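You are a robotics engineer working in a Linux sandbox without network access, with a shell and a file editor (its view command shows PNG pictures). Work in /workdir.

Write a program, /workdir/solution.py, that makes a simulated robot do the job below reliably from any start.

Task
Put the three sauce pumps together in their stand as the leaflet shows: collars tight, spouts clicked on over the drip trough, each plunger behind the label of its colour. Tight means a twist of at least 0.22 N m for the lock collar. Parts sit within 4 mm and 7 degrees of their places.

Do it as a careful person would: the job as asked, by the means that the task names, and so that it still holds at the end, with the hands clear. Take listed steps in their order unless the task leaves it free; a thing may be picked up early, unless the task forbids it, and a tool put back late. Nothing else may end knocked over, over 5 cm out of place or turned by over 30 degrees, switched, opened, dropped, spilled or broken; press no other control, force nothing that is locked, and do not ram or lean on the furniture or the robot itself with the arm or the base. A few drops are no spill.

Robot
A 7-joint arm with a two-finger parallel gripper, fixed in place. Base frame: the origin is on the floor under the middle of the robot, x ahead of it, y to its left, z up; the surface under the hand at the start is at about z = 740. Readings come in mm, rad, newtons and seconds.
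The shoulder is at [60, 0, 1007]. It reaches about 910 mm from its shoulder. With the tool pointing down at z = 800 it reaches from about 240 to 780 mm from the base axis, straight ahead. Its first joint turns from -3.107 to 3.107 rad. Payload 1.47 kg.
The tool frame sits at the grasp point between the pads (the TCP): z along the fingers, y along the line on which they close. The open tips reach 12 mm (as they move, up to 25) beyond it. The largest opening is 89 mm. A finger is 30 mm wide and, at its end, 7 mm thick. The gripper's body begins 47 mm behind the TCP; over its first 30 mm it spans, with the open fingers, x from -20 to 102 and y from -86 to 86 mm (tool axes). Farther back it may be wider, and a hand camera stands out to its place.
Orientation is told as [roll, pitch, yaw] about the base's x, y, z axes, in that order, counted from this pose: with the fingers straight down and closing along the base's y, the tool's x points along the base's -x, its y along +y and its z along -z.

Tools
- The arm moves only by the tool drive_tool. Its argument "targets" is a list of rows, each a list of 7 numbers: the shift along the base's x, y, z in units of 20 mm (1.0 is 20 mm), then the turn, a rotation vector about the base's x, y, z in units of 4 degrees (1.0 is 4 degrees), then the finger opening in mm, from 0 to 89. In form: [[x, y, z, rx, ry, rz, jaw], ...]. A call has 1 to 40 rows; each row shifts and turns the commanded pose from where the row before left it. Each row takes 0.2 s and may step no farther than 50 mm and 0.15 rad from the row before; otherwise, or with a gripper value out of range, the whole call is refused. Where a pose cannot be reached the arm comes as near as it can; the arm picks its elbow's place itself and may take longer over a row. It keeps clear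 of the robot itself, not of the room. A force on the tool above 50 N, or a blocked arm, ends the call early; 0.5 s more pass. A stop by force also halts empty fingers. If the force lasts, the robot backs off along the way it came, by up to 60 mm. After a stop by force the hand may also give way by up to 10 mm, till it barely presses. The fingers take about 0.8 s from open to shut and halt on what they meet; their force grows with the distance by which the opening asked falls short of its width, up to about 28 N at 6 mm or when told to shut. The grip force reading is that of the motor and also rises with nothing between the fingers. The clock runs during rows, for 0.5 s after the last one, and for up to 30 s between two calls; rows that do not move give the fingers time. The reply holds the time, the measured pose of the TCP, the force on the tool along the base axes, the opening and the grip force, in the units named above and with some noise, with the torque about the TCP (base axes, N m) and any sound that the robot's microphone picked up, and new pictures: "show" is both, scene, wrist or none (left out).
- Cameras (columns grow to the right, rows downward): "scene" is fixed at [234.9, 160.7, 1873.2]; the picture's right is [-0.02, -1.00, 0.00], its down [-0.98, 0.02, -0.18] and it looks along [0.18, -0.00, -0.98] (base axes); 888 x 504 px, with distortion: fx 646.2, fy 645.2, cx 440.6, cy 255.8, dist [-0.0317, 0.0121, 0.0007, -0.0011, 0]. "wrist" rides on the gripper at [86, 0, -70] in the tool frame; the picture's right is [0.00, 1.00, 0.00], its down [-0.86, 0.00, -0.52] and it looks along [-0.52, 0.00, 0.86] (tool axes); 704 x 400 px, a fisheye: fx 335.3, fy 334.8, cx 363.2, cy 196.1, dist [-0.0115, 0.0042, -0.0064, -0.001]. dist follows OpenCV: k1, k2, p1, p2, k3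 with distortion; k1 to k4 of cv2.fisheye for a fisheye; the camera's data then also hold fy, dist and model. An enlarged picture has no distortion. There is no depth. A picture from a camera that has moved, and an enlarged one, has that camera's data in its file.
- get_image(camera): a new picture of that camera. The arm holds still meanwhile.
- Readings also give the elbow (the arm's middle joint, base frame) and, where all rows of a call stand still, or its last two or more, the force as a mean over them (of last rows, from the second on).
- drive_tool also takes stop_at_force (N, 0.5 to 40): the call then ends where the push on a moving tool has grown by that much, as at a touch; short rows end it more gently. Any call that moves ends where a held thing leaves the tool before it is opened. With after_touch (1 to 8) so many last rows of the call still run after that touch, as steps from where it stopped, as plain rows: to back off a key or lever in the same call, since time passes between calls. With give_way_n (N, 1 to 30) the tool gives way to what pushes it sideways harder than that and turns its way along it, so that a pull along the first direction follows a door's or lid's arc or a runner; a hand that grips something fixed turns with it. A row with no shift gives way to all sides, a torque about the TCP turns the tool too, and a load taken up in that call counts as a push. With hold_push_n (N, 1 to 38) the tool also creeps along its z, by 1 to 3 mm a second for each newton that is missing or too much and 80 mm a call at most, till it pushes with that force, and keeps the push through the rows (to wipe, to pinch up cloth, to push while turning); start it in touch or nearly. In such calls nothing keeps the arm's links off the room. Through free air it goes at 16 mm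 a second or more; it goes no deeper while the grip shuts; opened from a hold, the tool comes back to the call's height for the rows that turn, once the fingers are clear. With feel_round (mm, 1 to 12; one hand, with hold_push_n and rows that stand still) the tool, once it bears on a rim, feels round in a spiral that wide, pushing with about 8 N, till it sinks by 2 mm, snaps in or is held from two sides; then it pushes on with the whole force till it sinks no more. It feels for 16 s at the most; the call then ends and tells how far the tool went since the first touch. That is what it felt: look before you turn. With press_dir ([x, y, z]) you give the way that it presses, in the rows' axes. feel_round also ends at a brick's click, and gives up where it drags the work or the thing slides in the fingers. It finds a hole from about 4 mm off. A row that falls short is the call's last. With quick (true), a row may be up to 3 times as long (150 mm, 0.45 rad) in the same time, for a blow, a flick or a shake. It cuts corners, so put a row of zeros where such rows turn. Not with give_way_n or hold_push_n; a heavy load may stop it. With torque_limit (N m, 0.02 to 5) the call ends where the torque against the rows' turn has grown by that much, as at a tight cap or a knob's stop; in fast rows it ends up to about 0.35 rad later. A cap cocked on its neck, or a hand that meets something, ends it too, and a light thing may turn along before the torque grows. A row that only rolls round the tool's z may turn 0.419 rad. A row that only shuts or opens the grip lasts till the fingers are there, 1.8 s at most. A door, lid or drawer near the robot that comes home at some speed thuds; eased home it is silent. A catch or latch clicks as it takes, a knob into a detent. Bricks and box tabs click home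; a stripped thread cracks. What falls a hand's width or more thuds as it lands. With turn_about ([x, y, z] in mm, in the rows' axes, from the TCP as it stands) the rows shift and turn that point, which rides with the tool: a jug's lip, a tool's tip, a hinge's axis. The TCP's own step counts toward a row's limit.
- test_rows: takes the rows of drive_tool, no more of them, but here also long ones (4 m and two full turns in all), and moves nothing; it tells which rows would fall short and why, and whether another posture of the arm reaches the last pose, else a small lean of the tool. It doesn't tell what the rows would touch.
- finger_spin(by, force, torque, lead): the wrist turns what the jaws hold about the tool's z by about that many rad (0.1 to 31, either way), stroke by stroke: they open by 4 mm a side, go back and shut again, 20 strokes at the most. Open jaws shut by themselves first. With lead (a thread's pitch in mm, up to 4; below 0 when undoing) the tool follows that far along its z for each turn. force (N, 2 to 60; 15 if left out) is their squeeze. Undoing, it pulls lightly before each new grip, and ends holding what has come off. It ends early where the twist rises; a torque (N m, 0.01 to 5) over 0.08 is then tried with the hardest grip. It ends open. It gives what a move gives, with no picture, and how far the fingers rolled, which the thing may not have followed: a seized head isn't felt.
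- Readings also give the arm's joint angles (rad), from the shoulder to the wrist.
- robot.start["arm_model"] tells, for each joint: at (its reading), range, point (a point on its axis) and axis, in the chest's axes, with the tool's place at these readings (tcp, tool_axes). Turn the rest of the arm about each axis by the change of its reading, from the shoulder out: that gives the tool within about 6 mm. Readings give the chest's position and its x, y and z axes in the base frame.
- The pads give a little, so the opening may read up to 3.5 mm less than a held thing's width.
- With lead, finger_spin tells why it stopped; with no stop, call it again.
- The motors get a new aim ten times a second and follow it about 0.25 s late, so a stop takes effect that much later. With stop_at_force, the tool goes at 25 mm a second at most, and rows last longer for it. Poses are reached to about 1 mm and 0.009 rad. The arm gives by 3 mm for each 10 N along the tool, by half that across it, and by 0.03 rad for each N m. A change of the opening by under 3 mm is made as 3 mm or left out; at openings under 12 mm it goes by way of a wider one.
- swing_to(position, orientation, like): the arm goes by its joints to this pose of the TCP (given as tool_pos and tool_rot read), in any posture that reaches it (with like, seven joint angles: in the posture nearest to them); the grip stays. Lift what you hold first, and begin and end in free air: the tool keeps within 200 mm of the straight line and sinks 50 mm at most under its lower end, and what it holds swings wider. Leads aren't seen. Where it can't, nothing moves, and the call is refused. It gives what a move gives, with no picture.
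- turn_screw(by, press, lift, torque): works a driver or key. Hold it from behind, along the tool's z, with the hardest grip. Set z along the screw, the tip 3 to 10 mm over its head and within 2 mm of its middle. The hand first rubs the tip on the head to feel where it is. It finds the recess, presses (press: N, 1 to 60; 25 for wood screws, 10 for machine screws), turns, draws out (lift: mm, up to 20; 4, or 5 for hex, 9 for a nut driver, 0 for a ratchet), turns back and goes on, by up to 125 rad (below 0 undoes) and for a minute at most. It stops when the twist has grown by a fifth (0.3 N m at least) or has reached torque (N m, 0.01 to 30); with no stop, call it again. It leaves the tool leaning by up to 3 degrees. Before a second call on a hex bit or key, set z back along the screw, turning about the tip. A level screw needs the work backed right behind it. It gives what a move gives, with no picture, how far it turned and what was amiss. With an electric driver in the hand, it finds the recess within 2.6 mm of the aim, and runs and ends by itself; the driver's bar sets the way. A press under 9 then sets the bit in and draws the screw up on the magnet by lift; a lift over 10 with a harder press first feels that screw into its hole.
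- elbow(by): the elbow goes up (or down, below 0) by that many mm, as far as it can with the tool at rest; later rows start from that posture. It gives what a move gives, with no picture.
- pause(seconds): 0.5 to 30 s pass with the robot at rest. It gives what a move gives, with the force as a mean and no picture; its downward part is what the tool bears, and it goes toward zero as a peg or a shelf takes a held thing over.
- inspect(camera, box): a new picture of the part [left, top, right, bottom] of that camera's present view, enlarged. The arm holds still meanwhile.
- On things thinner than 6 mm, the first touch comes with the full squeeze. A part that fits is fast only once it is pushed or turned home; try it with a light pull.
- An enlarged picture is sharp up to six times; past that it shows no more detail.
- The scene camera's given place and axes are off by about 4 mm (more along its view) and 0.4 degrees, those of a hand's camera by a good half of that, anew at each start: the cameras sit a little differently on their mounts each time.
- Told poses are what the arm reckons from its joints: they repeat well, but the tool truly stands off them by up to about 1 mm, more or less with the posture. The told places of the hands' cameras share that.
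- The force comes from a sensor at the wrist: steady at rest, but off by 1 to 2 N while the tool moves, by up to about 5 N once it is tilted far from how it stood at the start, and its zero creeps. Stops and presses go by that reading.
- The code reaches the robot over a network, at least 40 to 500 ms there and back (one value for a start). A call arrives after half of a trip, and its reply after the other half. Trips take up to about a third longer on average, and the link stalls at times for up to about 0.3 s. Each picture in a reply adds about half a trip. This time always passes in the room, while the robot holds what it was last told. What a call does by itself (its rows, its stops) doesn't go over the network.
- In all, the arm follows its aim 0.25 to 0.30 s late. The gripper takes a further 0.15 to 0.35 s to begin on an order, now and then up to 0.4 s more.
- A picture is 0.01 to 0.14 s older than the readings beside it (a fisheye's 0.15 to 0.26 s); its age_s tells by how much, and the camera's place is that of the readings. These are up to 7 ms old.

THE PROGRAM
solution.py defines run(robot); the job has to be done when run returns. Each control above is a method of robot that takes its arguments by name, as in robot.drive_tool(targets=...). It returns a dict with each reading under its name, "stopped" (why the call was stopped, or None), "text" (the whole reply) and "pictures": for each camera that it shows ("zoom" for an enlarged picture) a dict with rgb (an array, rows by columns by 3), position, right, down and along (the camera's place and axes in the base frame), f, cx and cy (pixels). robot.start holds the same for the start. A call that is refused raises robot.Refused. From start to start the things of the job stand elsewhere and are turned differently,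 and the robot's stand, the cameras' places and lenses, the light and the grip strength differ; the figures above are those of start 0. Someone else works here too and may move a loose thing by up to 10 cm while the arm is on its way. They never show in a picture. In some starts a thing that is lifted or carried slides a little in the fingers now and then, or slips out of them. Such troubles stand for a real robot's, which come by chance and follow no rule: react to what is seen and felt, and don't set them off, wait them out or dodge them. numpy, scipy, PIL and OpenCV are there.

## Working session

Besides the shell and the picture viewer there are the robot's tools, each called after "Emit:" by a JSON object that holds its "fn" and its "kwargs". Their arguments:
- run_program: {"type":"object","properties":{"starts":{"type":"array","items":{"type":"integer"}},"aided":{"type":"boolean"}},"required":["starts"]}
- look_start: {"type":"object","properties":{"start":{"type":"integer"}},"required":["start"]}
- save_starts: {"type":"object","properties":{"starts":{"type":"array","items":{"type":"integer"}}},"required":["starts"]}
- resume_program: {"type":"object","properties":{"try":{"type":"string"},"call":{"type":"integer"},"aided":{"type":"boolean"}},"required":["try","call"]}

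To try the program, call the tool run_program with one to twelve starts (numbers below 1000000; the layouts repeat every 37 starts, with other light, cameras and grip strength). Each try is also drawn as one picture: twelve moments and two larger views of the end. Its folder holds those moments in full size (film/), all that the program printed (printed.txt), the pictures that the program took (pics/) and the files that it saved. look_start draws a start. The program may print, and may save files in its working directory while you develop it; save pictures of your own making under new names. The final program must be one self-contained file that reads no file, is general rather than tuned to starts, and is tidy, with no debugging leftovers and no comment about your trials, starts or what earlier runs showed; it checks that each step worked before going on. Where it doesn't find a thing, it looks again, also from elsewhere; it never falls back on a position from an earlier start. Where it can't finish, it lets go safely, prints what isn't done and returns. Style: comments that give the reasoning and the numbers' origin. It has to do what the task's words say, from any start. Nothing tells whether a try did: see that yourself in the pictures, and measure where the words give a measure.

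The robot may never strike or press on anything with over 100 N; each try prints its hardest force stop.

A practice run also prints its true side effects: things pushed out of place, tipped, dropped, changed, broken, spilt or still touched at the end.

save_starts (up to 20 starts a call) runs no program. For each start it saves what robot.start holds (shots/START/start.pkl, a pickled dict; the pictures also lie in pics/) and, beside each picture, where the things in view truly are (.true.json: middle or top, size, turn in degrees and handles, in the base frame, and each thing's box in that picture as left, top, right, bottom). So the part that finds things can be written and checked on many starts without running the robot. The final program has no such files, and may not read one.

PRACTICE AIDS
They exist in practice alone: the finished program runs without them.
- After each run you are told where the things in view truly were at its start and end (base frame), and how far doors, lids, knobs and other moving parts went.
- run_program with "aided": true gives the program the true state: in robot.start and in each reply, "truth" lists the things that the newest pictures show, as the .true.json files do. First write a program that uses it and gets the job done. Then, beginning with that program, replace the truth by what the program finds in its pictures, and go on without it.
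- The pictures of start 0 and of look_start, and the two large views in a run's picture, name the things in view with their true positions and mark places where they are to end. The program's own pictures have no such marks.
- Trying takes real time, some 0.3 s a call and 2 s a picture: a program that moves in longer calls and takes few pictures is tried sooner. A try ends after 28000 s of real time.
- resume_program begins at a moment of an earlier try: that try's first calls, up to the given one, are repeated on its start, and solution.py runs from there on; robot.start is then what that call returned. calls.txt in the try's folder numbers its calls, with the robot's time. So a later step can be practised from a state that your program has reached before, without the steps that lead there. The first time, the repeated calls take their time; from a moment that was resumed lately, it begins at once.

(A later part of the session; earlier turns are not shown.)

```bash
cd /workdir && cat src/40_world.py
```

```text
# ---------------------------------------------------------------------------------------------
# What is known to be where.
# ---------------------------------------------------------------------------------------------

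MATS = (TRAY, PLAIN_MAT)
FIXTURES = (STAND, TRAY, LEAFLET, BASKET, PLAIN_MAT)
# In the order of the search: large things first, as pieces of them could pass for small ones.
COUNTS = {STAND: 1, TRAY: 1, PLAIN_MAT: 1, LEAFLET: 1, BASKET: 1,
          JAR: 3, LID: 3, TROUGH: 1, PLUNGER: 3, BARREL: 3, COLLAR: 3, SPOUT: 3}
# A score is 1 at par. A thing in the wrong pose, or clutter, scores up to about a half.
SURE, PLAIN, DOUBTFUL = 0.9, 0.68, 0.45
TABLE_TOP = box((-2000, 2000), (-2000, 2000), (TABLE - 100, TABLE))
GROUND = TABLE + MAT / 2
# Where else a part can come down: on the stand and trough, the holders, the jars and lids, the necks.
LEDGES = [TABLE + z for z in (32, 56, 122, 146)]


class Thing:
    def __init__(self, shape, T):
        self.shape, self.T = shape, T
        self.hue = self.colour = None   # of a plunger
        self.examined = False           # searched for in all poses, from near
        self.seat = None                # where it has been put in
        self.turned = 0.0               # how far (rad) a collar has been screwed on
        self.fast = False               # screwed tight or clicked on

    @property
    def name(self):
        return f"{self.colour} {self.shape.name}" if self.colour else self.shape.name

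    @property
    def middle(self):
        return apply(self.T, self.shape.middle)

    @property
    def skin(self):
        return apply(self.T, self.shape.skin)

    @property
    def solids(self):
        return self.shape.at(self.T)


class Sighting(Thing):
    """A pose in which pictures may show a thing; `points` of its edges were in sight."""

    def __init__(self, shape, T, score=0.0, points=0):
        super().__init__(shape, T)
        self.score, self.points = score, points
        # Of two poses that suit equally well, the one that accounts for more edges is the true one.
        self.worth = (score - 0.3) * np.sqrt(points)

    @property
    def refuted(self):
        return self.points > 0 and self.score < DOUBTFUL


def likeliest(sightings):
    return max(sightings, key=lambda seen: seen.worth if seen.points else -np.inf)


class World:
    def __init__(self, views):
        """From pictures of the whole bench: the table is the largest patch of white and teal."""
        self.things, self.held, self.white = [], None, table_white(views)
        self.letdowns = []              # things that did not stand up to a closer look or a grip
        ticks = np.arange(-1100, 1100, 10.0)
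        grid, votes = spots(ticks, ticks, TABLE), np.zeros(len(ticks) ** 2)
        for view in views:
            seen = view.shows(grid)
            rgb = view.sample(view.rgb, view.project(grid[seen])) / self.white
            votes[seen] += np.where(has_tone(rgb, "teal") | (rgb.min(1) > 0.7), 1, -0.9)
        patches = (votes > 0).reshape(len(ticks), -1).astype(np.uint8)
        labels = cv2.connectedComponents(cv2.morphologyEx(patches, cv2.MORPH_OPEN, None))[1].ravel()
        self.table = ConvexHull(grid[labels == np.bincount(labels)[1:].argmax() + 1, :2]).equations

    # ----- the list of things -----

    def of(self, *shapes):
        return [t for t in self.things if t.shape in shapes]

    def loose(self):
        return [t for t in self.things if t.shape not in FIXTURES and not t.seat and t is not self.held]

    def missing(self):
        return [s for s in COUNTS if s not in FIXTURES and len(self.of(s)) < COUNTS[s]]

    def stack(self, base):
        """The thing and all that has been put on it, each after what it sits on."""
        return [base] + [t for top in self.things if top.seat and top.seat.base is base
                         for t in self.stack(top)]

    def solids(self, but=()):
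        return [s for t in self.things if t not in but and t is not self.held for s in t.solids]

    def move(self, thing, T):
        """Note a thing's new pose; what sits on it goes along."""
        change = T @ inv(thing.T)
        for t in self.stack(thing):
            t.T = change @ t.T

    def forget(self, thing):
        gone = self.stack(thing)
        self.things = [t for t in self.things if t not in gone]

    def add(self, thing, views):
        self.things.append(thing)
        self.read_colour(thing, views)
        log("found", thing.name, thing.middle, angle(thing.T[:3, 2], Z), getattr(thing, "score", 0)) #DBG

    # ----- what is possible -----

    def inside(self, points):
        """How far the points are inside the table's outline."""
        return -(points[..., :2] @ self.table[:, :2].T + self.table[:, 2]).max(-1)

    def rested(self, shape, T):
        """The pose raised or lowered till the shape just stands on the table or on a mat."""
        skin = apply(T, shape.skin)
        ground = np.full(len(skin), TABLE)
        for mat in (t.solids[0] for t in self.of(*MATS)):
            ground[(np.abs(mat.local(skin)) < mat.half - 3)[:, :2].all(1)] = TABLE + MAT
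        return shifted(T, (ground - skin[:, 2]).max() * Z)

    def borne(self, shape, T, within, but=()):
        """Whether the shape in this pose comes so near to a known thing, or to the table or a mat
        that is yet to be found."""
        ground = TABLE_TOP.at(pose(Z * MAT * (len(self.of(*MATS)) < 2)))
        return distance(self.solids(but) + [ground], apply(T, shape.skin)).min() < within

    def overlaps(self, shape, T, depth=4.0):
        """Whether the shape would reach into a known thing by more than a fit's error."""
        skin, middle = apply(T, np.vstack([shape.skin, shape.paint])), apply(T, shape.middle)
        for t in self.things:
            if t is self.held or (t.shape in MATS) != (shape in MATS):
                continue
            gap = norm(t.middle - middle)
            if gap < (200 if shape in MATS else 15) and (t.shape is shape or shape in MATS):
                return True
            if gap < t.shape.radius + shape.radius and distance(t.solids, skin).min() < -depth:
                return True
        return skin[:, 2].min() < TABLE - depth

    # ----- what pictures show of a thing in a given pose -----

    def between(self, views, place, radius, but=()):
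        """The solids that may hide something within this radius of the place from these views."""
        rays = np.vstack([np.linspace(place, view.eye, 25) for view in views])
        return [s for s in self.solids(but) if s.distance(rays).min() < radius + 12]

    def colours(self, points, views, others=()):
        """The colours, relative to the table's, at those of the points that the views show."""
        return np.vstack([view.sample(view.rgb, view.project(points))[view.shows(points, (), others)]
                          for view in views]) / self.white

    def read_colour(self, thing, views):
        colours = self.colours(apply(thing.T, thing.shape.paint), views, self.solids([thing]))
        if thing.shape is PLUNGER and len(colours) > 3:
            thing.hue = hue(colours)
            # There is one of each colour, so their order decides where the light is misleading.
            ranked = sorted((t for t in self.of(PLUNGER) if t.hue is not None), key=lambda t: t.hue)
            names = min(itertools.combinations(COLOURS, len(ranked)),
                        key=lambda names: sum(abs(COLOURS[n] - t.hue) for n, t in zip(names, ranked)))
            for t, name in zip(ranked, names):
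                t.colour = name

    def judge(self, shape, T, views, shift=5.0, rise=0.7, tilt=2.0, reach=4.0, but=()):
        """Fit the shape near pose T, and score it by its edges and its colour."""
        others = self.between(views, apply(T, shape.middle), shape.radius, but)
        if shape in MATS:
            others = [s for s in others if s.T[2, 3] > TABLE + MAT]
        views = [view for view in views if view.sees(shape, T, others)]
        if not views:
            return Sighting(shape, T)

        def fitted(T):
            slack = [shift, shift, rise, tilt, tilt, 5.0]
            T, support = fit(shape, T, views, slack, reach, others, sway=0.2 * (len(views) > 1))
            suits = has_tone(self.colours(apply(T, shape.paint), views, others), shape.tone)
            # Glare and print take the colour from some points, and from half of the labels'.
            tone = (suits.sum() + 0.8) / (len(suits) + 1) / (0.45 if shape is STAND else 0.85)
            return Sighting(shape, T, support.mean() * min(tone, 1.0) / shape.par, len(support))

        best = first = fitted(T)
        # The trough's sides and slats suit just as well when it is a few slats further along.
        for k in (-1, 1, -2, 2, -3, 3, -4, 4) if shape is TROUGH and first.score > 0.4 else ():
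            seen = fitted(first.T @ pose(k * SLAT * Y))
            best = seen if seen.worth > 1.04 * best.worth else best
        return best

    def sight(self, shape, T, views, shift, but=()):
        """Fit a loose part near pose T. Most likely it stands squarely on the table or on a mat;
        any other pose has to be borne by something and suit the pictures better."""
        ups = np.vstack([shape.likes[:, :3, :3] @ rest[2, :3] for rest in shape.rests])
        up = ups[(ups @ T[2, :3]).argmax()]
        if not shape.period:                                # a round part may have rolled
            up = turn(Z, heading(T[2, :3]) - heading(up)) @ up
        R = swing(T[:3, :3] @ up, Z) @ T[:3, :3]
        starts = [self.rested(shape, pose(apply(T, shape.middle) - R @ shape.middle, R))]
        if abs(up[2]) < 0.5 and not shape.period:           # few edges place a lying rod lengthwise
            starts += [starts[0] @ pose(d * Z) for d in (-5, 5)]
        best = likeliest([self.judge(shape, start, views, shift, 0.7, 0.4, but=but) for start in starts])
        for start in (best.T, T) if best.score > 0.25 or but else ():
            seen = self.judge(shape, start, views, shift, 4.0, 5.0, but=but)
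            lowest = self.rested(shape, seen.T)
            if seen.score > best.score + 0.06 and lowest[2, 3] < seen.T[2, 3] + 3:
                best = seen if self.borne(shape, seen.T, 4, but) else best
        return best

    def refine(self, thing, views):
        """Fit a loose thing anew, and give the sighting."""
        seen = self.sight(thing.shape, thing.T, views, 3.0, [thing])
        if seen.score > DOUBTFUL:
            thing.T = max(seen.T, shifted(self.rested(thing.shape, seen.T), -1.0 * Z), key=lambda T: T[2, 3])
            self.read_colour(thing, views)
        return seen

    # ----- searching -----

    def leads(self, shape, charts, poses, level, most, but=()):
        """Where the charts suggest the shape, in one of the poses on this level: (pose, eye) of
        the best few, without doubles and without what cannot be."""
        known = [s for s in self.solids([*but, *self.of(*MATS)]) if s.top > level + 15]
        poses = [shifted(T, level * Z) for T in poses]
        found = [(score, T, chart.eye) for chart in charts
                 for score, T in chart.search(shape, poses, known, 2 + most // (2 * len(poses)))]
        leads, marks = [], []
        for _, T, eye in sorted(found, key=lambda lead: -lead[0]):
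            mark = apply(T, shape.middle + 30 * np.array([Z, -Z, X * (shape.period == 360)]))
            if self.inside(mark[2]) < (-60 if shape is BASKET else -15) or not self.borne(shape, T, 16):
                continue
            if all(np.abs(mark - m).max() > 5 for m in marks) and (but or not self.overlaps(shape, T, 9)):
                leads.append((T, eye))
                marks.append(mark)
            if len(leads) == most:
                break
        return leads

    def follow_up(self, shape, leads, views):
        """Sightings of a part that may lean and lie at any height. One picture hardly tells how far
        off a lead is, so the best are also tried nearer to and farther from its camera."""
        def free(T):
            return self.judge(shape, T, views, 6.0, 8.0, 10.0, 5.0)

        sightings = sorted(((free(T), T, eye) for T, eye in leads), key=lambda item: -item[0].worth)
        return [likeliest([seen, free(seen.T)] + [free(shifted(T, d * unit(eye - seen.middle)))
                                                  for d in (-10, 10)]) for seen, T, eye in sightings[:6]]

    def admit(self, sightings, views, least):
        """Add the best sightings that score this much, as far as such things are missing, and give
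        back the others that are possible. A pose counts for less each time it has let us down."""
        def discounted(seen):
            times = sum(t.shape is seen.shape and np.abs(t.skin - seen.skin).max() < 15
                        for t in self.letdowns)
            return Sighting(seen.shape, seen.T, seen.score - 0.1 * times, seen.points)

        scores, others = {}, []
        for seen, rated in sorted(((s, discounted(s)) for s in sightings), key=lambda s: -s[1].worth):
            shape = seen.shape
            if LOG.get("all"): log("   lead", shape.name, seen.middle, angle(seen.T[:3, 2], Z), heading(seen.T[:3, 0]), rated.score, rated.worth, self.overlaps(shape, seen.T), self.borne(shape, seen.T, 6)) #DBG
            rivalled = any(norm(t.middle - seen.middle) < 0.6 * shape.radius for t in scores)
            if rated.score > 0.3 and not rivalled and not self.overlaps(shape, seen.T):
                if self.borne(shape, seen.T, 6):
                    scores[seen] = rated.score
        # A few edge points can suit by chance.
        for seen in sorted(scores, key=lambda seen: 1.5 / np.sqrt(seen.points) - scores[seen]):
            if len(self.of(seen.shape)) < COUNTS[seen.shape] and not self.overlaps(seen.shape, seen.T):
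                self.add(seen, views) if scores[seen] > least else others.append(seen)
        return others

    def survey(self, charts, shapes=tuple(COUNTS)):
        """Search pictures from far for all that is missing, and give back the doubtful sightings.
        Upright things come first: they are the most, and once known they explain many edges."""
        views, known, doubtful = [chart.view for chart in charts], list(self.things), []
        for upright, shape in itertools.product((True, False), shapes):
            missing, fixed = COUNTS[shape] - len(self.of(shape)), shape in FIXTURES
            if missing:
                leads = self.leads(shape, charts, shape.rests[:1 if upright else None],
                                   TABLE if fixed else GROUND, 3 * missing + (3 if upright else 8))
                sightings = [self.judge(shape, T, views, 5.0, 0.7, 0.3) if fixed
                             else self.sight(shape, T, views, 5.0) for T, _ in leads]
                # Nothing else looks like a mat, however much of it is covered. A fallen part shows
                # few edges and much else looks like it, so it has to be seen from near.
                lenient = shape in MATS or (fixed and not upright)
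                fallen = [seen for seen in sightings if seen.T[2, 2] < 0.9]
                others = self.admit([seen for seen in sightings if seen not in fallen], views,
                                    DOUBTFUL if lenient else PLAIN)
                doubtful += [] if fixed or upright else others + self.admit(fallen, views, np.inf)
        for thing in self.loose():          # a mat that is found late changes what stands on it
            if thing not in known:
                self.refine(thing, views)
        return doubtful

    def scour(self, shape, charts, hints):
        """Search pictures from near for a missing part, in ever less likely poses till it is surely
        found, and give back the doubtful sightings. Hints are poses that are worth a try."""
        views = [chart.view for chart in charts]
        sightings = self.follow_up(shape, [(T, views[0].eye) for T in hints], views)
        stages = [(shape.rests, GROUND), (shape.leanings, GROUND)]
        stages += [(shape.rests, level) for level in LEDGES] + [(shape.leanings, LEDGES[2])]
        for poses, level in stages:
            tops = [s.top for s in self.solids() if charts[0].covers(s.T[:3, 3])]
            if level == GROUND or any(abs(top - level) < 15 for top in tops):
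                leads = self.leads(shape, charts, poses, level, min(8 + 2 * len(poses), 36))
                sightings += self.follow_up(shape, leads, views)
                for seen in sightings:
                    seen.examined = True
                self.admit(sightings, views, SURE)
            if shape not in self.missing():
                return []
        return self.admit(sightings, views, PLAIN)

    def follow_stand(self, charts):
        """Find the stand anew if it is no longer where it was; what is in it has gone along."""
        stand, views = self.of(STAND)[0], [chart.view for chart in charts]
        sightings = [self.judge(STAND, stand.T, views, 5.0, 0.5, 0.2, but=[stand])]
        if sightings[0].refuted:
            for T, _ in self.leads(STAND, charts, STAND.rests, TABLE, 8, self.stack(stand)):
                self.move(stand, T)
                sightings.append(self.judge(STAND, T, views, 5.0, 0.5, 0.2, but=[stand]))
            best = likeliest(sightings)
            self.move(stand, (best if best.score > PLAIN else sightings[0]).T)
            log("stand followed", stand.T[:3, 3], [round(s.score, 2) for s in sightings]) #DBG
```

```bash
cd /workdir && cat src/50_arm.py src/55_plan.py
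```

```text
# ---------------------------------------------------------------------------------------------
# The arm: reach, and moves.
# ---------------------------------------------------------------------------------------------

class Trouble(Exception):
    """A step did not go as it should. The message says how, and `place` where to look again."""

    def __init__(self, message, place=None):
        super().__init__(message)
        self.place = place


def rodrigues(vectors):
    return Rotation.from_rotvec(vectors).as_matrix()


class Chain:
    """The arm's joints as robot.start describes them, for many poses at a time."""

    def __init__(self, start):
        model = start["arm_model"]
        chest = pose(start["chest position"], np.array(start["chest axes"]).T)
        self.at, self.range = np.array(model["at"]), np.array(model["range"])
        self.points = apply(chest, model["point"])
        self.axes = unit(np.array(model["axis"]) @ chest[:3, :3].T)
        axes = Rotation.from_matrix(np.array(model["tool_axes"]).T).as_matrix()
        self.tool = chest @ pose(model["tcp"], axes)
        self.shoulder = self.points[1]

    def forward(self, q):
        """Tool poses, and each joint's point and axis."""
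        T = np.tile(np.eye(4), (len(q), 1, 1))
        points, axes = np.zeros((2, len(q), 7, 3))
        for j, (point, axis) in enumerate(zip(self.points, self.axes)):
            points[:, j], axes[:, j] = T[:, :3, :3] @ point + T[:, :3, 3], T[:, :3, :3] @ axis
            step = np.tile(np.eye(4), (len(q), 1, 1))
            step[:, :3, :3] = rodrigues((q[:, j:j + 1] - self.at[j]) * axis)
            step[:, :3, 3] = point - step[:, :3, :3] @ point
            T = T @ step
        return T @ self.tool, points, axes

    def split(self, T):
        """Tool poses as the arm feels them: distance and bearing from the shoulder, and twist.

        At twist 0 the camera points away from the robot and the last joint is in the middle of its
        range; it cannot pass the camera by the robot's side, at 180 degrees."""
        out, M = T[..., :2, 3] - self.shoulder[:2], T[..., :3, :3] @ DOWN
        bearing = heading(out.T)
        yaw = heading([M[..., 0, 0] + M[..., 1, 1], M[..., 1, 0] - M[..., 0, 1]])
        return norm(out, axis=-1), bearing, wrap(yaw + 180 - bearing)

    def join(self, radius, bearing, z, twist=0.0, tilt=(0, 0, 0)):
        """The pose with these; the tilt is a rotation vector in axes that turn with the bearing."""
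        R = turn(Z, bearing)
        return pose(R @ (radius, 0, z) + self.shoulder * [1, 1, 0],
                    R @ turn(tilt) @ turn(Z, twist + 180) @ DOWN)

    def solve(self, poses):
        """Joint angles with the elbow up, whether they will do, and the joints' points."""
        poses = np.array(poses)
        q = np.tile([0, 0.2, 0, 1.9, 0, 1.0, 0], (len(poses), 1))
        _, bearing, twist = self.split(poses)
        q[:, 0], q[:, 6] = rad(bearing), -rad(twist)
        free = [0, 1, 3, 4, 5, 6]
        for _ in range(24):
            T, points, axes = self.forward(q)
            turned = Rotation.from_matrix(poses[:, :3, :3] @ T[:, :3, :3].transpose(0, 2, 1))
            error = np.hstack([poses[:, :3, 3] - T[:, :3, 3], 200 * turned.as_rotvec()])
            J = np.concatenate([np.cross(axes, T[:, None, :3, 3] - points), 200 * axes], 2)[:, free]
            step = np.linalg.solve(J @ J.transpose(0, 2, 1) + 30 * np.eye(6), J @ error[..., None])
            q[:, free] += step[..., 0] / np.maximum(1, np.abs(step).max(1) / 0.4)
        # The margins leave room for corrections. The elbow is straight at about 0.4 rad and swings
        # aside near its fold, and the wrist whirls round where it is straight, at 0 rad.
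        fine = (norm(error, axis=1) < 1.5) & (q[:, 3] > 0.65) & (q[:, 3] < 2.85) & (q[:, 5] > 0.2)
        fine &= ((q > self.range[:, 0] + 0.15) & (q < self.range[:, 1] - 0.15)).all(1)
        return q, fine, points


class Arm:
    """Moves the tool and keeps the latest readings."""

    def __init__(self, robot):
        self.robot, self.chain = robot, Chain(robot.start)
        self.jaw, self.heard = OPEN, ""
        self.read(robot.start)

    def read(self, reply):
        self.T = pose(reply["tool_pos"], Rotation.from_euler("xyz", reply["tool_rot"]).as_matrix() @ DOWN)
        self.width, self.force = reply["grip_width"], np.array(reply["force"])
        self.joints, self.elbow = np.array(reply["joint angles"]), np.array(reply["elbow"])
        self.stopped = reply["stopped"] or ""
        self.heard += " ".join(line for line in reply["text"].split("\n") if line.startswith("heard"))
        LOG["t"] = reply["t"] #DBG
        if self.stopped or "heard" in reply["text"]: log("  arm", self.p, self.width, self.force, (self.stopped or "")[:70], [x for x in reply["text"].split("\n") if "heard" in x]) #DBG
        return reply

    @property
    def p(self):
        return self.T[:3, 3]

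    def rows(self, poses, stride):
        """Rows through the poses: at most `stride` mm and, within the tool's limit, 7 degrees each."""
        rows, last = [], self.T
        for T in poses:
            shift, spin = T[:3, 3] - last[:3, 3], rotvec(T[:3, :3] @ last[:3, :3].T)
            n = int(max(1, np.ceil(norm(shift) / stride), np.ceil(norm(spin) / rad(7))))
            rows += [[*(shift / n / 20), *(np.degrees(spin) / n / 4), self.jaw]] * n
            last = T
        return [[float(value) for value in row] for row in rows]

    def drive(self, poses, stride=40.0, rest=0, **options):
        """Go through the poses and rest for so many rows; False if the call was stopped."""
        rows = self.rows(poses, stride) + [[0.0] * 6 + [float(self.jaw)]] * rest
        for first in range(0, len(rows), 40):
            self.read(self.robot.drive_tool(targets=rows[first:first + 40], **options))
            if self.stopped:
                return False
        return True

    def settle(self, T):
        """Poses are reached to about 1 mm; correct what is left by the reading."""
        for _ in range(3):
            if norm(T[:3, 3] - self.p) < 0.25 and norm(rotvec(T[:3, :3] @ self.T[:3, :3].T)) < 0.004:
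                break
            self.drive([T], rest=1)

    def grip(self, jaw):
        self.jaw = float(np.clip(jaw, 0, OPEN))
        self.drive([], rest=3)

    def raise_elbow(self):
        """The arm lets its elbow drift aside, which uses up the last joint's range."""
        _, fine, points = self.chain.solve([self.T])
        if fine[0] and norm(points[0, 3] - self.elbow) > 90:
            self.read(self.robot.elbow(by=200))



# ---------------------------------------------------------------------------------------------
# Planning: how to hold a part, and which way to go.
# ---------------------------------------------------------------------------------------------

PAD = 15.0          # half of a finger's width
BACK = 50.0         # the fingers come and go along their own direction over this distance
HIGH = 80.0         # the first look at a part is from this much higher still
GAPS = (7.0, 3.5)   # between an open finger and the part, with room and without


class Grip:
    """The tool's pose in a part's frame, the part's width there, and how poor a hold it is."""

    def __init__(self, G, width, cost=0.0):
        self.G, self.width, self.cost = G, width, cost

    def jaw(self, gap):
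        return min(self.width + 2 * gap, OPEN)


def clearances(solids, balls):
    """For each solid, the room that it leaves to each set of balls (x, y, z, radius)."""
    centres = balls[..., :3].reshape(-1, 3)
    low, high = centres.min(0), centres.max(0)
    room = [np.full(balls.shape[:-2], 1e3)]
    for s in solids:
        size = np.abs(s.T[:3, :3]) @ s.half + 75
        if (s.T[:3, 3] + size > low).all() and (s.T[:3, 3] - size < high).all():
            room.append((s.distance(balls[..., :3]) - balls[..., 3]).min(-1))
    return np.array(room)


def carried(poses, balls):
    """The balls, given in the tool frame, at each of these tool poses."""
    centres = balls[:, :3] @ poses[..., :3, :3].swapaxes(-1, -2) + poses[..., None, :3, 3]
    return np.concatenate([centres, np.broadcast_to(balls[:, 3:], centres.shape[:-1] + (1,))], -1)


def grips(shape, width, zone, floor, places, tilts, frame=np.eye(4), cost=0.0):
    """Grips that close along the y of `frame`. The pads can bear on the zone (x from, to; z from,
    to), and their lowest corner is at z = floor; their ends are tried at each x of `places` and
    each tilt about y. The part's symmetry gives the rest."""
    zone = spots(np.arange(zone[0], zone[1] + 0.1, 2), 0, np.arange(zone[2], zone[3] + 0.1))
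    own, middle = shape.solids, apply(inv(frame), shape.middle)
    symmetric = shape.period < 360 and abs(frame[2, 2]) > 0.99 and not frame[:2, 3].any()
    for x, tilt in itertools.product(places, sorted({*tilts, *np.negative(tilts)})):
        R = turn(Y, tilt)
        end = np.array([x, 0, floor + PAD * abs(R[2, 0])])
        across, _, behind = ((zone - end) @ R).T
        depth = np.minimum(np.minimum(PAD - np.abs(across), behind), 38 - behind)
        touched = zone[depth > 1]
        # Without 6 mm of contact the part would swing round between the pads.
        if depth.max() < 3.5 or norm(np.ptp(touched, axis=0)) < 4:
            continue
        poor = cost + 5 / min(depth.max(), 10) + abs(touched[:, 0].mean() - middle[0]) / 40
        for flip in (0,) if symmetric else (0, 180):
            G = frame @ pose(end + tip(width) * R[:, 2], R @ turn(Z, flip) @ DOWN)
            way = np.array([G @ pose(-d * Z) for d in (0, 12, 24, 36)])
            shut = clearances(own, carried(G, hand_balls(width + 0.2)))
            if min(shut.min(), clearances(own, carried(way, hand_balls(width + 7))).min()) > 0:
                yield Grip(G, width, poor)


def about(x, degrees):
    return pose((x, 0, 0), turn(Z, degrees))


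def over(z):
    """Frame for grips from below, on a part of this height that lies upside down."""
    return pose(z * Z, turn(Y, 180))


def across(x, z, degrees):
    """Frame for grips that close along the part's own z, about (x, z), from that side of it."""
    return pose((x, 0, z), turn(Z, degrees) @ turn(X, 90))


TILTS = (0, 15, 30, 45)
# The floors keep the fingers off what the part stands on, before and after it is put in. The
# costlier grips are for parts that stand far off, are hemmed in or have fallen over.
GRIPS = {
    TROUGH: [*grips(TROUGH, 40, (-120, 120, 1, 19), 5, range(-60, 61, 30), TILTS[:3], about(0, 90)),
             *grips(TROUGH, 40, (-120, 120, 1, 19), 11, range(-60, 61, 60), TILTS, about(0, 90), 2.0)],
    JAR: [*grips(JAR, 56, (-53, 53, 0, 110), 84, range(-40, 41, 20), TILTS),
          *grips(JAR, 56, (-53, 53, 0, 110), 92, range(-40, 41, 20), (15, 30, 45, 60), cost=0.5),
          *grips(JAR, 2.5, (-20, 20, 0, 110), 88, (-4, 0, 4), TILTS, about(58.75, 90), 4.0)],
    LID: [*grips(LID, 60, (-54, 54, 8, 16), 4.5, range(-30, 31, 15), TILTS),
          *grips(LID, 60, (-54, 54, 8, 16), 9, range(-40, 41, 20), (0,), cost=1.5),
          *grips(LID, 60, (-54, 54, 8, 16), 1.5, (-45, -20, 20, 45), (30, 45, 60), cost=2.5),
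          *(g for a in range(0, 180, 30)
            for g in grips(LID, 32, (0, 0, 16, 27), 18, (-9, 0, 9), TILTS[:3], about(NECK, a), 5.0))],
    BARREL: [*grips(BARREL, 24, (0, 0, 117, 129), 118, np.linspace(-10, 10, 7), (*TILTS, 60, 75))],
    COLLAR: [*grips(COLLAR, 45.6, (0, 0, 0, 16), 4, range(-10, 11, 5), (*TILTS, 60))],
    SPOUT: [*grips(SPOUT, 20, (-10, 10, 0, 28), 7, (-8, 0, 8), TILTS),
            *grips(SPOUT, 20, (-10, 10, 0, 28), 7, (-6, -2, 2, 6), (30, 45, 60), about(0, 90), 1.5)],
    PLUNGER: [*grips(PLUNGER, 34, (0, 0, 80, 89), 75, (-8, 0, 8), TILTS),
              *grips(PLUNGER, 34, (0, 0, 80, 89), 66, range(-8, 9, 4), (45, 60, 75), cost=1.0)],
}
# These will not do for putting a part in, only for laying it down where it can be gripped anew.
ROUGH_GRIPS = {
    TROUGH: [*grips(TROUGH, 40, (-120, 120, 1, 19), 5, (-90, 0, 90), TILTS, over(20) @ about(0, 90)),
             *grips(TROUGH, 20, (-120, 120, -19, 19), 4, (-60, 0, 60), TILTS[:3], across(0, 10, 90))],
    JAR: [*grips(JAR, 56, (-53, 53, 0, 110), 84, range(-40, 41, 20), (*TILTS, 60), over(110)),
          *grips(JAR, 56, (-50, 50, -53, 53), 28, (-30, 0, 30), TILTS, pose(55 * Z, turn(Y, 90)))],
    LID: [*grips(LID, 60, (-54, 54, 0, 8), -5, range(-48, 49, 24), (*TILTS, 60, 72), over(16)),
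          *(g for a in (-90, 90) for g in grips(LID, 60, (-4, 4, -54, 54), 30, (-8, 0, 8), TILTS,
                                                pose(12 * Z, turn(Y, a)))),
          *(g for a in (0, 180)
            for g in grips(LID, 16, (-12, 12, -25, 25), 8, (0,), TILTS[:2], across(-17, 8, a)))],
    BARREL: [g for floor in (30, 62, 80)
             for g in grips(BARREL, 24, (0, 0, 22, 112), floor, (-7, -2, 2, 7), range(30, 151, 15))],
    COLLAR: [*grips(COLLAR, 45.6, (0, 0, 0, 16), 3, range(-10, 11, 5), (*TILTS, 60), over(16)),
             *grips(COLLAR, 45.6, (0, 0, 0, 16), -7, (-8, 8), (75, 90, 105)),
             *grips(COLLAR, 16, (-10, 10, 14, 20), 6, (0,), (0,), across(0, 8, 0))],
    SPOUT: [*grips(SPOUT, 10, (-60, -14, 54, 54), 47, (-45, -25), TILTS),
            *grips(SPOUT, 20, (-10, 10, 0, 28), 0, (-6, -2, 2, 6), range(75, 136, 15), about(0, 90)),
            *(g for a in (0, 180)
              for g in grips(SPOUT, 10, (-12, 12, 0, 0), -5, (0,), TILTS[:3], across(-37, 54, a)))],
    PLUNGER: [*grips(PLUNGER, 19.4, (0, 0, 50, 78), 47, (-8, -5, 5, 8), (90, 105, 120)),
              *grips(PLUNGER, 13, (0, 0, 2, 48), 14, (-8, -4, 4, 8), range(60, 166, 15)),
              *grips(PLUNGER, 11, (-6, 6, 11, 16), 10.7, (0,), (0,), across(0, 85.5, 0))],
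}
# Let go at these tilts, which are short of the balance on its edge, a part falls onto its foot.
TOPPLES = {LID: [turn(Y, a) for a in (-70, -45, 45, 70)] + [turn(X, a) for a in (-50, 50)],
           COLLAR: [turn(Y, 45)], TROUGH: [turn(Y, 45)]}


class Stances:
    """The tool poses in which each grip can take a part from one of these poses, or leave it there.
    The fingers need this much room."""

    def __init__(self, chain, grips, poses, solids, room):
        self.grips, self.solids, self.room, self.found = grips, solids + [TABLE_TOP], room, {}
        self.tools = poses @ np.array([g.G for g in grips])[:, None]
        self.costs = np.full(self.tools.shape[:2], np.inf)
        down = self.tools[..., 2, 2] < -0.25
        if down.any():
            tools = self.tools[down]
            highs = tools @ pose(-BACK * Z) + pose(HIGH * Z) - pose()
            q, fine, _ = chain.solve(np.vstack([tools, highs]))
            q, fine = q[:len(tools)], fine[:len(tools)] & fine[len(tools):]
            lean, view = (np.degrees(np.arccos(np.clip(-tools[:, 2, :3] @ v, -1, 1)))
                          for v in (Z, CAMERA[:3, 2]))
            # Best is a hand that points down, with its camera looking down and its joints mid-range.
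            cost = (lean / 30) ** 2 + 0.5 * (view / 45) ** 2 + (q[:, 6] / 2.2) ** 2
            cost += np.maximum(0, np.abs(q[:, 3] - 1.8) - 0.7) * 3 + np.maximum(0, 0.5 - q[:, 5]) * 4
            self.costs[down] = np.where(fine, cost, np.inf)

    def surcharge(self, T, cost, degrees):
        """Add this to the cost of the stances near tool pose T."""
        cos = (np.einsum("...ij,ij", self.tools[..., :3, :3], T[:3, :3]) - 1) / 2
        near = norm(self.tools[..., :3, 3] - T[:3, 3], axis=-1) < 25
        self.costs += cost * (near & (cos > np.cos(rad(degrees))))

    def best(self, k):
        """For grip k: (cost, tool pose, opening) of its best stance that leaves the hand room."""
        if k not in self.found:
            grip, usable = self.grips[k], np.isfinite(self.costs[k])
            tools, self.found[k] = self.tools[k, usable], (np.inf, None, None)
            ups = np.array([pose(d * Z) - pose() for d in (0, 12, 25, 50, 80)])
            backs = tools[:, None] @ np.array([pose(-d * Z) for d in (0, 20, BACK)])
            for gap in GAPS if usable.any() else ():
                ways = (np.hstack([backs, backs[:, -1:] + ups[3:]]), tools[:, None] + ups)
                balls = np.hstack([carried(way, hand_balls(jaw))
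                                   for way, jaw in zip(ways, (grip.jaw(gap), grip.width))])
                # The fingers' place and size are well known; the rest of the hand needs more room.
                balls[..., FINGER_BALLS:, 3] += 3.5
                room = clearances(self.solids, balls.reshape(len(tools), -1, 4))
                costs = self.costs[k, usable] + (np.maximum(0, 8 - room) ** 2).sum(0) / 25
                costs = np.where(room.min(0) > self.room, costs + (GAPS[0] - gap) / 3, np.inf)
                if costs.min() < self.found[k][0]:
                    self.found[k] = costs.min(), tools[costs.argmin()], grip.jaw(gap)
        return self.found[k]


class Plan:
    """How to bring a part to a seat: the cheapest grip that suits both the stances for taking it
    and those for leaving it. The cost is infinite if there is none under the limit."""

    def __init__(self, thing, seat, takes, leaves, limit=np.inf):
        self.thing, self.seat, self.cost = thing, seat, np.inf
        least = takes.costs.min(1) + leaves.costs.min(1) + [g.cost for g in takes.grips]
        for k in np.argsort(least):
            if least[k] >= min(self.cost, limit):
                break
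            taking, take, jaw = takes.best(k)
            cost = taking + takes.grips[k].cost + (leaves.best(k)[0] if take is not None else 0)
            if cost < min(self.cost, limit):
                self.cost, self.grip, self.take, self.jaw = cost, takes.grips[k], take, jaw
                self.leave = leaves.best(k)[1]


class Seat:
    """A place for a part on another thing, and how far the part goes in or over there. It is one of
    the leaflet's if `final`, and else one to rest the part on for a while."""

    def __init__(self, shape, base, offset, depth=0.0, final=False, colour=None):
        self.shape, self.base, self.offset, self.depth = shape, base, offset, depth
        self.final, self.colour = final, colour

    @property
    def T(self):
        return self.base.T @ self.offset


class Planner:
    """Chooses which part to take up next, how, and where to put it."""

    def __init__(self, chain, world):
        self.chain, self.world = chain, world
        self.failures = []              # tool poses that did not work

    def stances(self, thing, T, grips, keep=None, room=1.2, but=()):
        """Those near the tool pose `keep` are a little cheaper, so that a plan is kept to."""
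        stances = Stances(self.chain, grips, T @ thing.shape.likes,
                          self.world.solids([thing, *but]), room)
        for failure in self.failures:
            stances.surcharge(failure, 5.0, 20)
        if keep is not None:
            stances.surcharge(keep, -0.6, 10)
        return stances

    def covering(self, seat):
        """The loose things that lie in a part's way into the seat."""
        way = np.vstack([apply(seat.T, seat.shape.skin) + z * Z for z in (0, 12, 25, 50, 80)])
        return [t for t in self.world.loose() if distance(t.solids, way).min() < 2]

    def resting_places(self, thing, away=None):
        """Empty holders, and for each way up and round the freest spot on the mats within easy
        reach. `away` is a point to keep clear of."""
        shape, world, seats = thing.shape, self.world, []
        others = [s for s in world.solids([thing]) if s.top > TABLE + MAT + 3]
        others += [] if away is None else [cylinder(away - 200 * Z, away + 200 * Z, 90)]
        for tray, (x, y, radius, top) in itertools.product(world.of(TRAY), HOLDERS):
            above = apply(tray.T, [(x, y, top + 20)])
            if shape is (BARREL if radius > 12 else PLUNGER) and distance(others, above) > 12:
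                seats.append(Seat(shape, tray, pose((x, y, MAT)), top - MAT))
        grid = spots(*[range(-105, 106, 21)] * 2, MAT)
        # A barrel or a plunger cannot stand on its tip.
        lays = shape.rests[shape in (BARREL, PLUNGER):] + [*map(shape.laid, TOPPLES.get(shape, ()))]
        for lay, yaw in itertools.product(lays, range(0, 360, 45)):
            T, free = pose(R=turn(Z, yaw)) @ lay, []
            if lay[2, 2] > 0.999 and yaw >= max(shape.period, 1):
                continue
            skins = grid[:, None] + apply(T, shape.skin[::1 + len(shape.skin) // 60])
            for mat in world.of(*MATS):
                room = distance(others, apply(mat.T, skins)).min(1)
                reach = norm((apply(mat.T, grid) - self.chain.shoulder)[:, :2], axis=1)
                ease = np.minimum(room, 70) - np.abs(reach - 480) / 4
                fits = (np.abs(skins) < mat.solids[0].half + [0, 0, 1e3] - 4).all((1, 2)) & (room > 15)
                free += [(e, mat, p) for e, p in zip(ease[fits], grid[fits])]
            if free:
                _, mat, p = max(free, key=lambda spot: spot[0])
                seats.append(Seat(shape, mat, shifted(T, p)))
        return seats

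    def direct(self, things, seats):
        """The cheapest plan that puts one of the parts straight into one of the seats, if any."""
        best, limit, grips = None, np.inf, GRIPS[things[0].shape]
        takes = {thing: self.stances(thing, thing.T, grips) for thing in things}
        middle = np.mean([t.middle for t in things], axis=0)
        for seat in seats:
            covering = self.covering(seat)
            leaves = self.stances((covering + things)[0], seat.T, grips)
            # Filling the farthest seat first spares carrying parts over those that are in.
            gain = norm(seat.T[:3, 3] - middle) / 100
            for thing in things:
                if thing.colour == seat.colour and covering in ([], [thing]):
                    plan = Plan(thing, seat, takes[thing], leaves, limit + gain)
                    if plan.cost < np.inf:
                        best, limit = plan, plan.cost - gain
        return best

    def staged(self, thing, seats, away=None):
        """The best plan that lays the part down where it can be gripped for one of the seats or,
        failing that, lays it down as upright as can be. None if it cannot be moved."""
        shape, best, limit = thing.shape, None, np.inf
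        grips = GRIPS[shape] + ROUGH_GRIPS[shape]
        takes = self.stances(thing, thing.T, grips)
        if Plan(thing, None, takes, takes).cost == np.inf:
            return None
        leaves = [self.stances(thing, s.T, GRIPS[shape]) for s in seats if s.colour == thing.colour]
        for place in self.resting_places(thing, away):
            plan = Plan(thing, place, takes, self.stances(thing, place.T, grips), limit)
            if plan.cost < np.inf:
                onward = 80 - 30 * place.T[2, 2]
                if leaves and not any(np.allclose(place.offset[2, :3], R[2]) for R in TOPPLES.get(shape, ())):
                    between = self.stances(thing, place.T, GRIPS[shape])
                    onward = min(onward, *(Plan(thing, None, between, last, limit - plan.cost).cost
                                           for last in leaves))
                if plan.cost + onward < limit:
                    best, limit = plan, plan.cost + onward
        return best

    def make_room(self, thing, seats):
        """A plan that moves a loose thing off the seats or away from the part, if any."""
        def hindrance(other):
            takes = self.stances(thing, thing.T, GRIPS[thing.shape] + ROUGH_GRIPS[thing.shape], but=[other])
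            return Plan(thing, None, takes, takes).cost == np.inf, norm(other.middle - thing.middle)

        near = [t for t in self.world.loose() if 0 < norm(t.middle - thing.middle) < 170]
        others = [t for seat in seats for t in self.covering(seat)] + sorted(near, key=hindrance)
        return next(filter(None, (self.staged(t, [], thing.middle) for t in others)), None)

    def choose(self, things, seats):
        plan = self.direct(things, seats)
        # A cost of 25 is that of a hand that lies almost level, or of a stance that keeps failing.
        if plan is None or plan.cost > 25:
            ways = itertools.product((self.staged, self.make_room), [plan.thing] if plan else things)
            plan = next(filter(None, (way(thing, seats) for way, thing in ways)), plan)
        if plan is None:
            raise Trouble(f"there is no way to take hold of the {things[0].name}", things[0].middle)
        log("plan", plan.thing.name, plan.thing.middle, "final" if plan.seat.final else "REST", plan.seat.T[:3, 3], angle(plan.seat.T[:3, 2], Z), "cost", plan.cost, "w", plan.grip.width, plan.jaw, "lean", round(angle(plan.take[:3, 2], -Z)), round(angle(plan.leave[:3, 2], -Z)), "twist", round(self.chain.split(plan.take)[2]), round(self.chain.split(plan.leave)[2])) #DBG
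        return plan

    def revise(self, plan):
        """The plan, after a better look at its part."""
        thing, seat = plan.thing, plan.seat
        grips = GRIPS[thing.shape] + ([] if seat.final else ROUGH_GRIPS[thing.shape])
        plan = Plan(thing, seat, self.stances(thing, thing.T, grips, plan.take),
                    self.stances(thing, seat.T, grips))
        if plan.cost == np.inf or (seat.final and thing.colour != seat.colour):
            raise Trouble(f"the {thing.name} needs another plan")
        return plan


def route(arm, goal, balls, solids, room, floor):
    """Tool poses from over the present one to over the goal, in an arc about the robot. It is high
    enough to leave the balls (the hand and its load) this much room and to keep them above `floor`.
    """
    chain, ends = arm.chain, np.array([arm.T, goal])
    radius, bearing, twist = chain.split(ends)
    twist[0] += 360 * round((-np.degrees(arm.joints[6]) - twist[0]) / 360)
    # A tilt that stays the same for the tool, not for the arm, keeps a load upright as it turns.
    leans = [rotvec(swing(-Z, turn(Z, -b - w) @ T[:3, 2])) for T, b, w in zip(ends, bearing, twist)]
    tilts = [turn(Z, w) @ lean for w, lean in zip(twist, leans)]
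    best = None
    for detour, upright in itertools.product((False, True), (True, False)):
        # On the detour the hand turns only at 450 mm from the shoulder, where it turns most freely.
        stops = np.array([radius[0], 450, 450, radius[1]]) if detour else np.linspace(*radius, 4)
        length = np.hypot(rad(np.ptp(bearing)) * stops.max(), 3 * np.abs(np.diff(stops)).max())
        spin = np.ptp(twist) + np.ptp(bearing) + np.degrees(norm(leans[1] - leans[0]))
        s = np.linspace(0, 1, 2 * int(max(length / 32, spin / 7 * (1 + 2 * detour), 1)) + 3)
        poses = []
        for here, done in zip(s, np.clip(3 * s - 1, 0, 1) if detour else s):
            mix = np.array([1 - done, done])
            tilt = turn(Z, mix @ twist) @ (mix @ leans) if upright else mix @ tilts
            z, b = np.array([1 - here, here]) @ np.column_stack([ends[:, 2, 3], bearing])
            poses.append(chain.join(np.interp(3 * here, range(4), stops), b, z, mix @ twist, tilt))
        poses = np.array(poses)
        for _ in range(60):
            placed = carried(poses, balls)
            low = clearances(solids, placed).min(0) < room
            low |= (placed[..., 2] - placed[..., 3]).min(1) < floor
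            if not low.any():
                break
            # The rows cut corners, so the neighbours go up too; and the way has no dips.
            z = poses[:, 2, 3]
            for i in np.flatnonzero(low):
                near = np.abs(np.arange(len(s)) - i)
                z = np.maximum(z, poses[i, 2, 3] + 8 - 25 * np.maximum(near - 2, 0))
            poses[:, 2, 3] = np.minimum(np.maximum.accumulate(z), np.maximum.accumulate(z[::-1])[::-1])
        q, fine, _ = chain.solve(poses)
        faults = (~fine).sum() + (np.abs(np.diff(q, axis=0)).max(1) > 0.3).sum()
        if best is None or faults < best[0]:
            best = faults, poses[::2]
        if not faults:
            break
    if best[0]: log("  route faults", best[0], len(best[1])) #DBG
    return best[1]
```

```bash
cd /workdir && cat src/60_worker.py
```

```text
# ---------------------------------------------------------------------------------------------
# Moving about the bench, and looking.
# ---------------------------------------------------------------------------------------------

def levelled(T, z):
    """The pose set upright at this height."""
    return pose((*T[:2, 3], z), turn(Z, heading(T[:3, 0])))


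class Worker:
    def __init__(self, robot):
        self.robot, self.arm, self.fix = robot, Arm(robot), pose()
        self.lens = View(robot.start["pictures"]["wrist"], pose())
        self.world = World([View(robot.start["pictures"]["scene"], pose())])
        self.grip = None                # how the held part is held
        self.room = 18.0                # that is kept round the hand and its load on the way

    # ----- moving -----

    def drive(self, poses, **options):
        """Drive, and see that the load is still there; False if the call was stopped."""
        arm, thing = self.arm, self.world.held
        done = arm.drive(poses, **options)
        if thing:
            thing.T = arm.T @ inv(self.grip.G)
            # The fingers are told to shut 10 mm further than the part lets them. On a thin wall
            # that shows too little, but the robot feels it go.
            if arm.width < arm.jaw + 1.5 and (arm.jaw or "left the tool" in arm.stopped):
                self.world.held = None
                self.world.forget(thing)
                raise Trouble(f"the {thing.name} slipped out of the fingers", thing.middle)
            if abs(arm.width - self.grip.width) > 4.5:
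                self.grip = Grip(self.grip.G, arm.width)
                raise Trouble(f"the {thing.name} has twisted in the fingers")
        return done

    def move(self, poses, **options):
        """A move that should meet nothing."""
        if not self.drive(poses, **options):
            self.room = min(self.room + 12, 45)
            raise Trouble(f"a move ended early ({self.arm.stopped})", self.arm.p)

    def go(self, goal, jaw=None, down=True):
        """Go up, over to the goal and, if wanted, gently down to it."""
        arm, thing = self.arm, self.world.held
        balls = np.vstack([hand_balls(arm.width), hand_balls(jaw or arm.width)[:FINGER_BALLS]])
        if thing:
            load = apply(inv(self.grip.G), thing.shape.skin)
            balls = np.vstack([balls, np.insert(load, 3, 0.0, axis=1)])
        # A load is carried low, just clear of the cloths on the table. An empty hand clears all
        # loose things, wherever they may have been put since they were seen.
        floor = TABLE + (60 if thing else 150)
        way = route(arm, goal, balls, self.world.solids(), self.room, floor)
        if way[0][2, 3] > arm.p[2] + 5:
            self.move(way[:1], stride=20)
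        arm.raise_elbow()
        arm.jaw = jaw or arm.jaw
        self.move(way[1:], rest=1)
        if down and arm.p[2] > goal[2, 3] + 2:
            self.move([goal], stride=10, rest=1, stop_at_force=7)

    def let_go(self, jaw):
        self.world.held = None
        self.arm.grip(jaw)
        self.move([self.arm.T @ pose(-BACK * Z)], stride=12, rest=1)

    # ----- looking -----

    def look(self, points=None):
        """An enlarged picture from the hand: of these points, or as wide as a square one gets."""
        frame = np.array(self.lens.rgb.shape[1::-1])
        size, centre = frame[1] - 8, self.lens.centre
        if points is not None:
            pixels = np.clip(self.lens.project(points, self.arm.T @ CAMERA), 0, frame)
            size = np.clip(np.ptp(pixels, axis=0).max() + 40, 160, size)
            centre = (pixels.min(0) + pixels.max(0)) / 2
        corner = np.clip(centre - size / 2, 0, frame - size)
        reply = self.robot.inspect(camera="wrist", box=[int(v) for v in (*corner, *corner + int(size))])
        keep_look(self) #DBG
        return View(reply["pictures"]["zoom"], self.fix, self.arm.T, self.arm.width)

    def look_over(self, first):
        """Pictures straight down on the whole bench from 530 mm above it, from this bearing on.
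        Tilting the hand by 31 degrees makes its camera look straight down."""
        chain, views = self.arm.chain, []
        bearings = [b for b in range(first, 99, 28)
                    if self.world.inside(chain.join(520, b, TABLE)[:3, 3]) > -80]
        for bearing in sorted(bearings, reverse=bool(chain.split(self.arm.T)[1] > np.mean(bearings))):
            self.go(chain.join(500, bearing, TABLE + 456, tilt=(0, rad(-31), 0)), OPEN)
            views.append(self.look())
        return views

    def look_at(self, place):
        """Pictures of a place from 350 mm, from three sides as far as the arm reaches them."""
        chain, solids, views = self.arm.chain, self.world.solids(), []
        column = np.linspace([*place[:2], TABLE], [*place[:2], TABLE + 200], 11)
        top = max([TABLE + 40] + [min(s.top, TABLE + 200) for s in solids if s.distance(column).min() < 60])
        centre = np.array([*place[:2], (TABLE + top) / 2])
        around = centre + spots([-50, 0, 50], [-50, 0, 50], 0)
        around = around[distance(solids, around) > 0]
        bearing = chain.split(pose(centre))[1]
        for side in (-60, 180, 60):
            tools, costs = [], []
            for way, lean in itertools.product((0, -30, 30), (18, 9, 28, 40)):
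                out = turn(Z, bearing + side + way) @ turn(Y, lean) @ Z
                hidden = np.any([s.hides(around, centre + 350 * out, 0) for s in solids], axis=0).sum()
                for twist in range(-120, 121, 30):
                    axes = turn(Z, bearing + twist + 180) @ DOWN @ CAMERA[:3, :3]
                    tools.append(pose(centre + 350 * out, swing(axes[:, 2], -out) @ axes) @ inv(CAMERA))
                    costs.append(hidden + abs(way) / 30 + abs(lean - 18) / 10 + abs(twist) / 90
                                 + angle(tools[-1][:3, 2], -Z) / 30)
            room = clearances(solids, carried(np.array(tools), hand_balls(OPEN))).min(0)
            fine = chain.solve(tools)[1] & (room > self.room + 5)
            if fine.any():
                self.go(tools[np.where(fine, costs, np.inf).argmin()], OPEN)
                views.append(self.look())
        return views

    def charts(self, views):
        return [Chart(view, self.world.white, view.eye, 440) for view in views]

    def calibrate(self, stand, far):
        """True the hand's camera on the stand, and give the pictures from near; None if the stand
        does not bear them out. Turning the hand over one place turns the error of the camera's
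        mount with it, which tells that error from the stand's place."""
        radius, bearing, _ = self.arm.chain.split(stand.T)
        near = []
        for twist in (100, 0, -100):
            self.go(self.arm.chain.join(radius, bearing, TABLE + 260, twist))
            near.append(self.look())
        stand.T, support = fit(STAND, levelled(stand.T, TABLE), near + far, [4, 4, 0.5, 0.2, 0.2, 2],
                               mount=[2.5, 2.5, 4, 0.3, 0.3, 0.3])
        log("stand", stand.T[:3, 3], heading(stand.T[:3, 0]), support.mean(), "fix", (inv(near[0].told) @ near[0].camera)[:3, 3]) #DBG
        if self.world.judge(STAND, stand.T, near, 1.0, 0.5, 0.2, but=[stand]).score < PLAIN:
            return None
        self.fix = inv(near[0].told) @ near[0].camera
        return near
```

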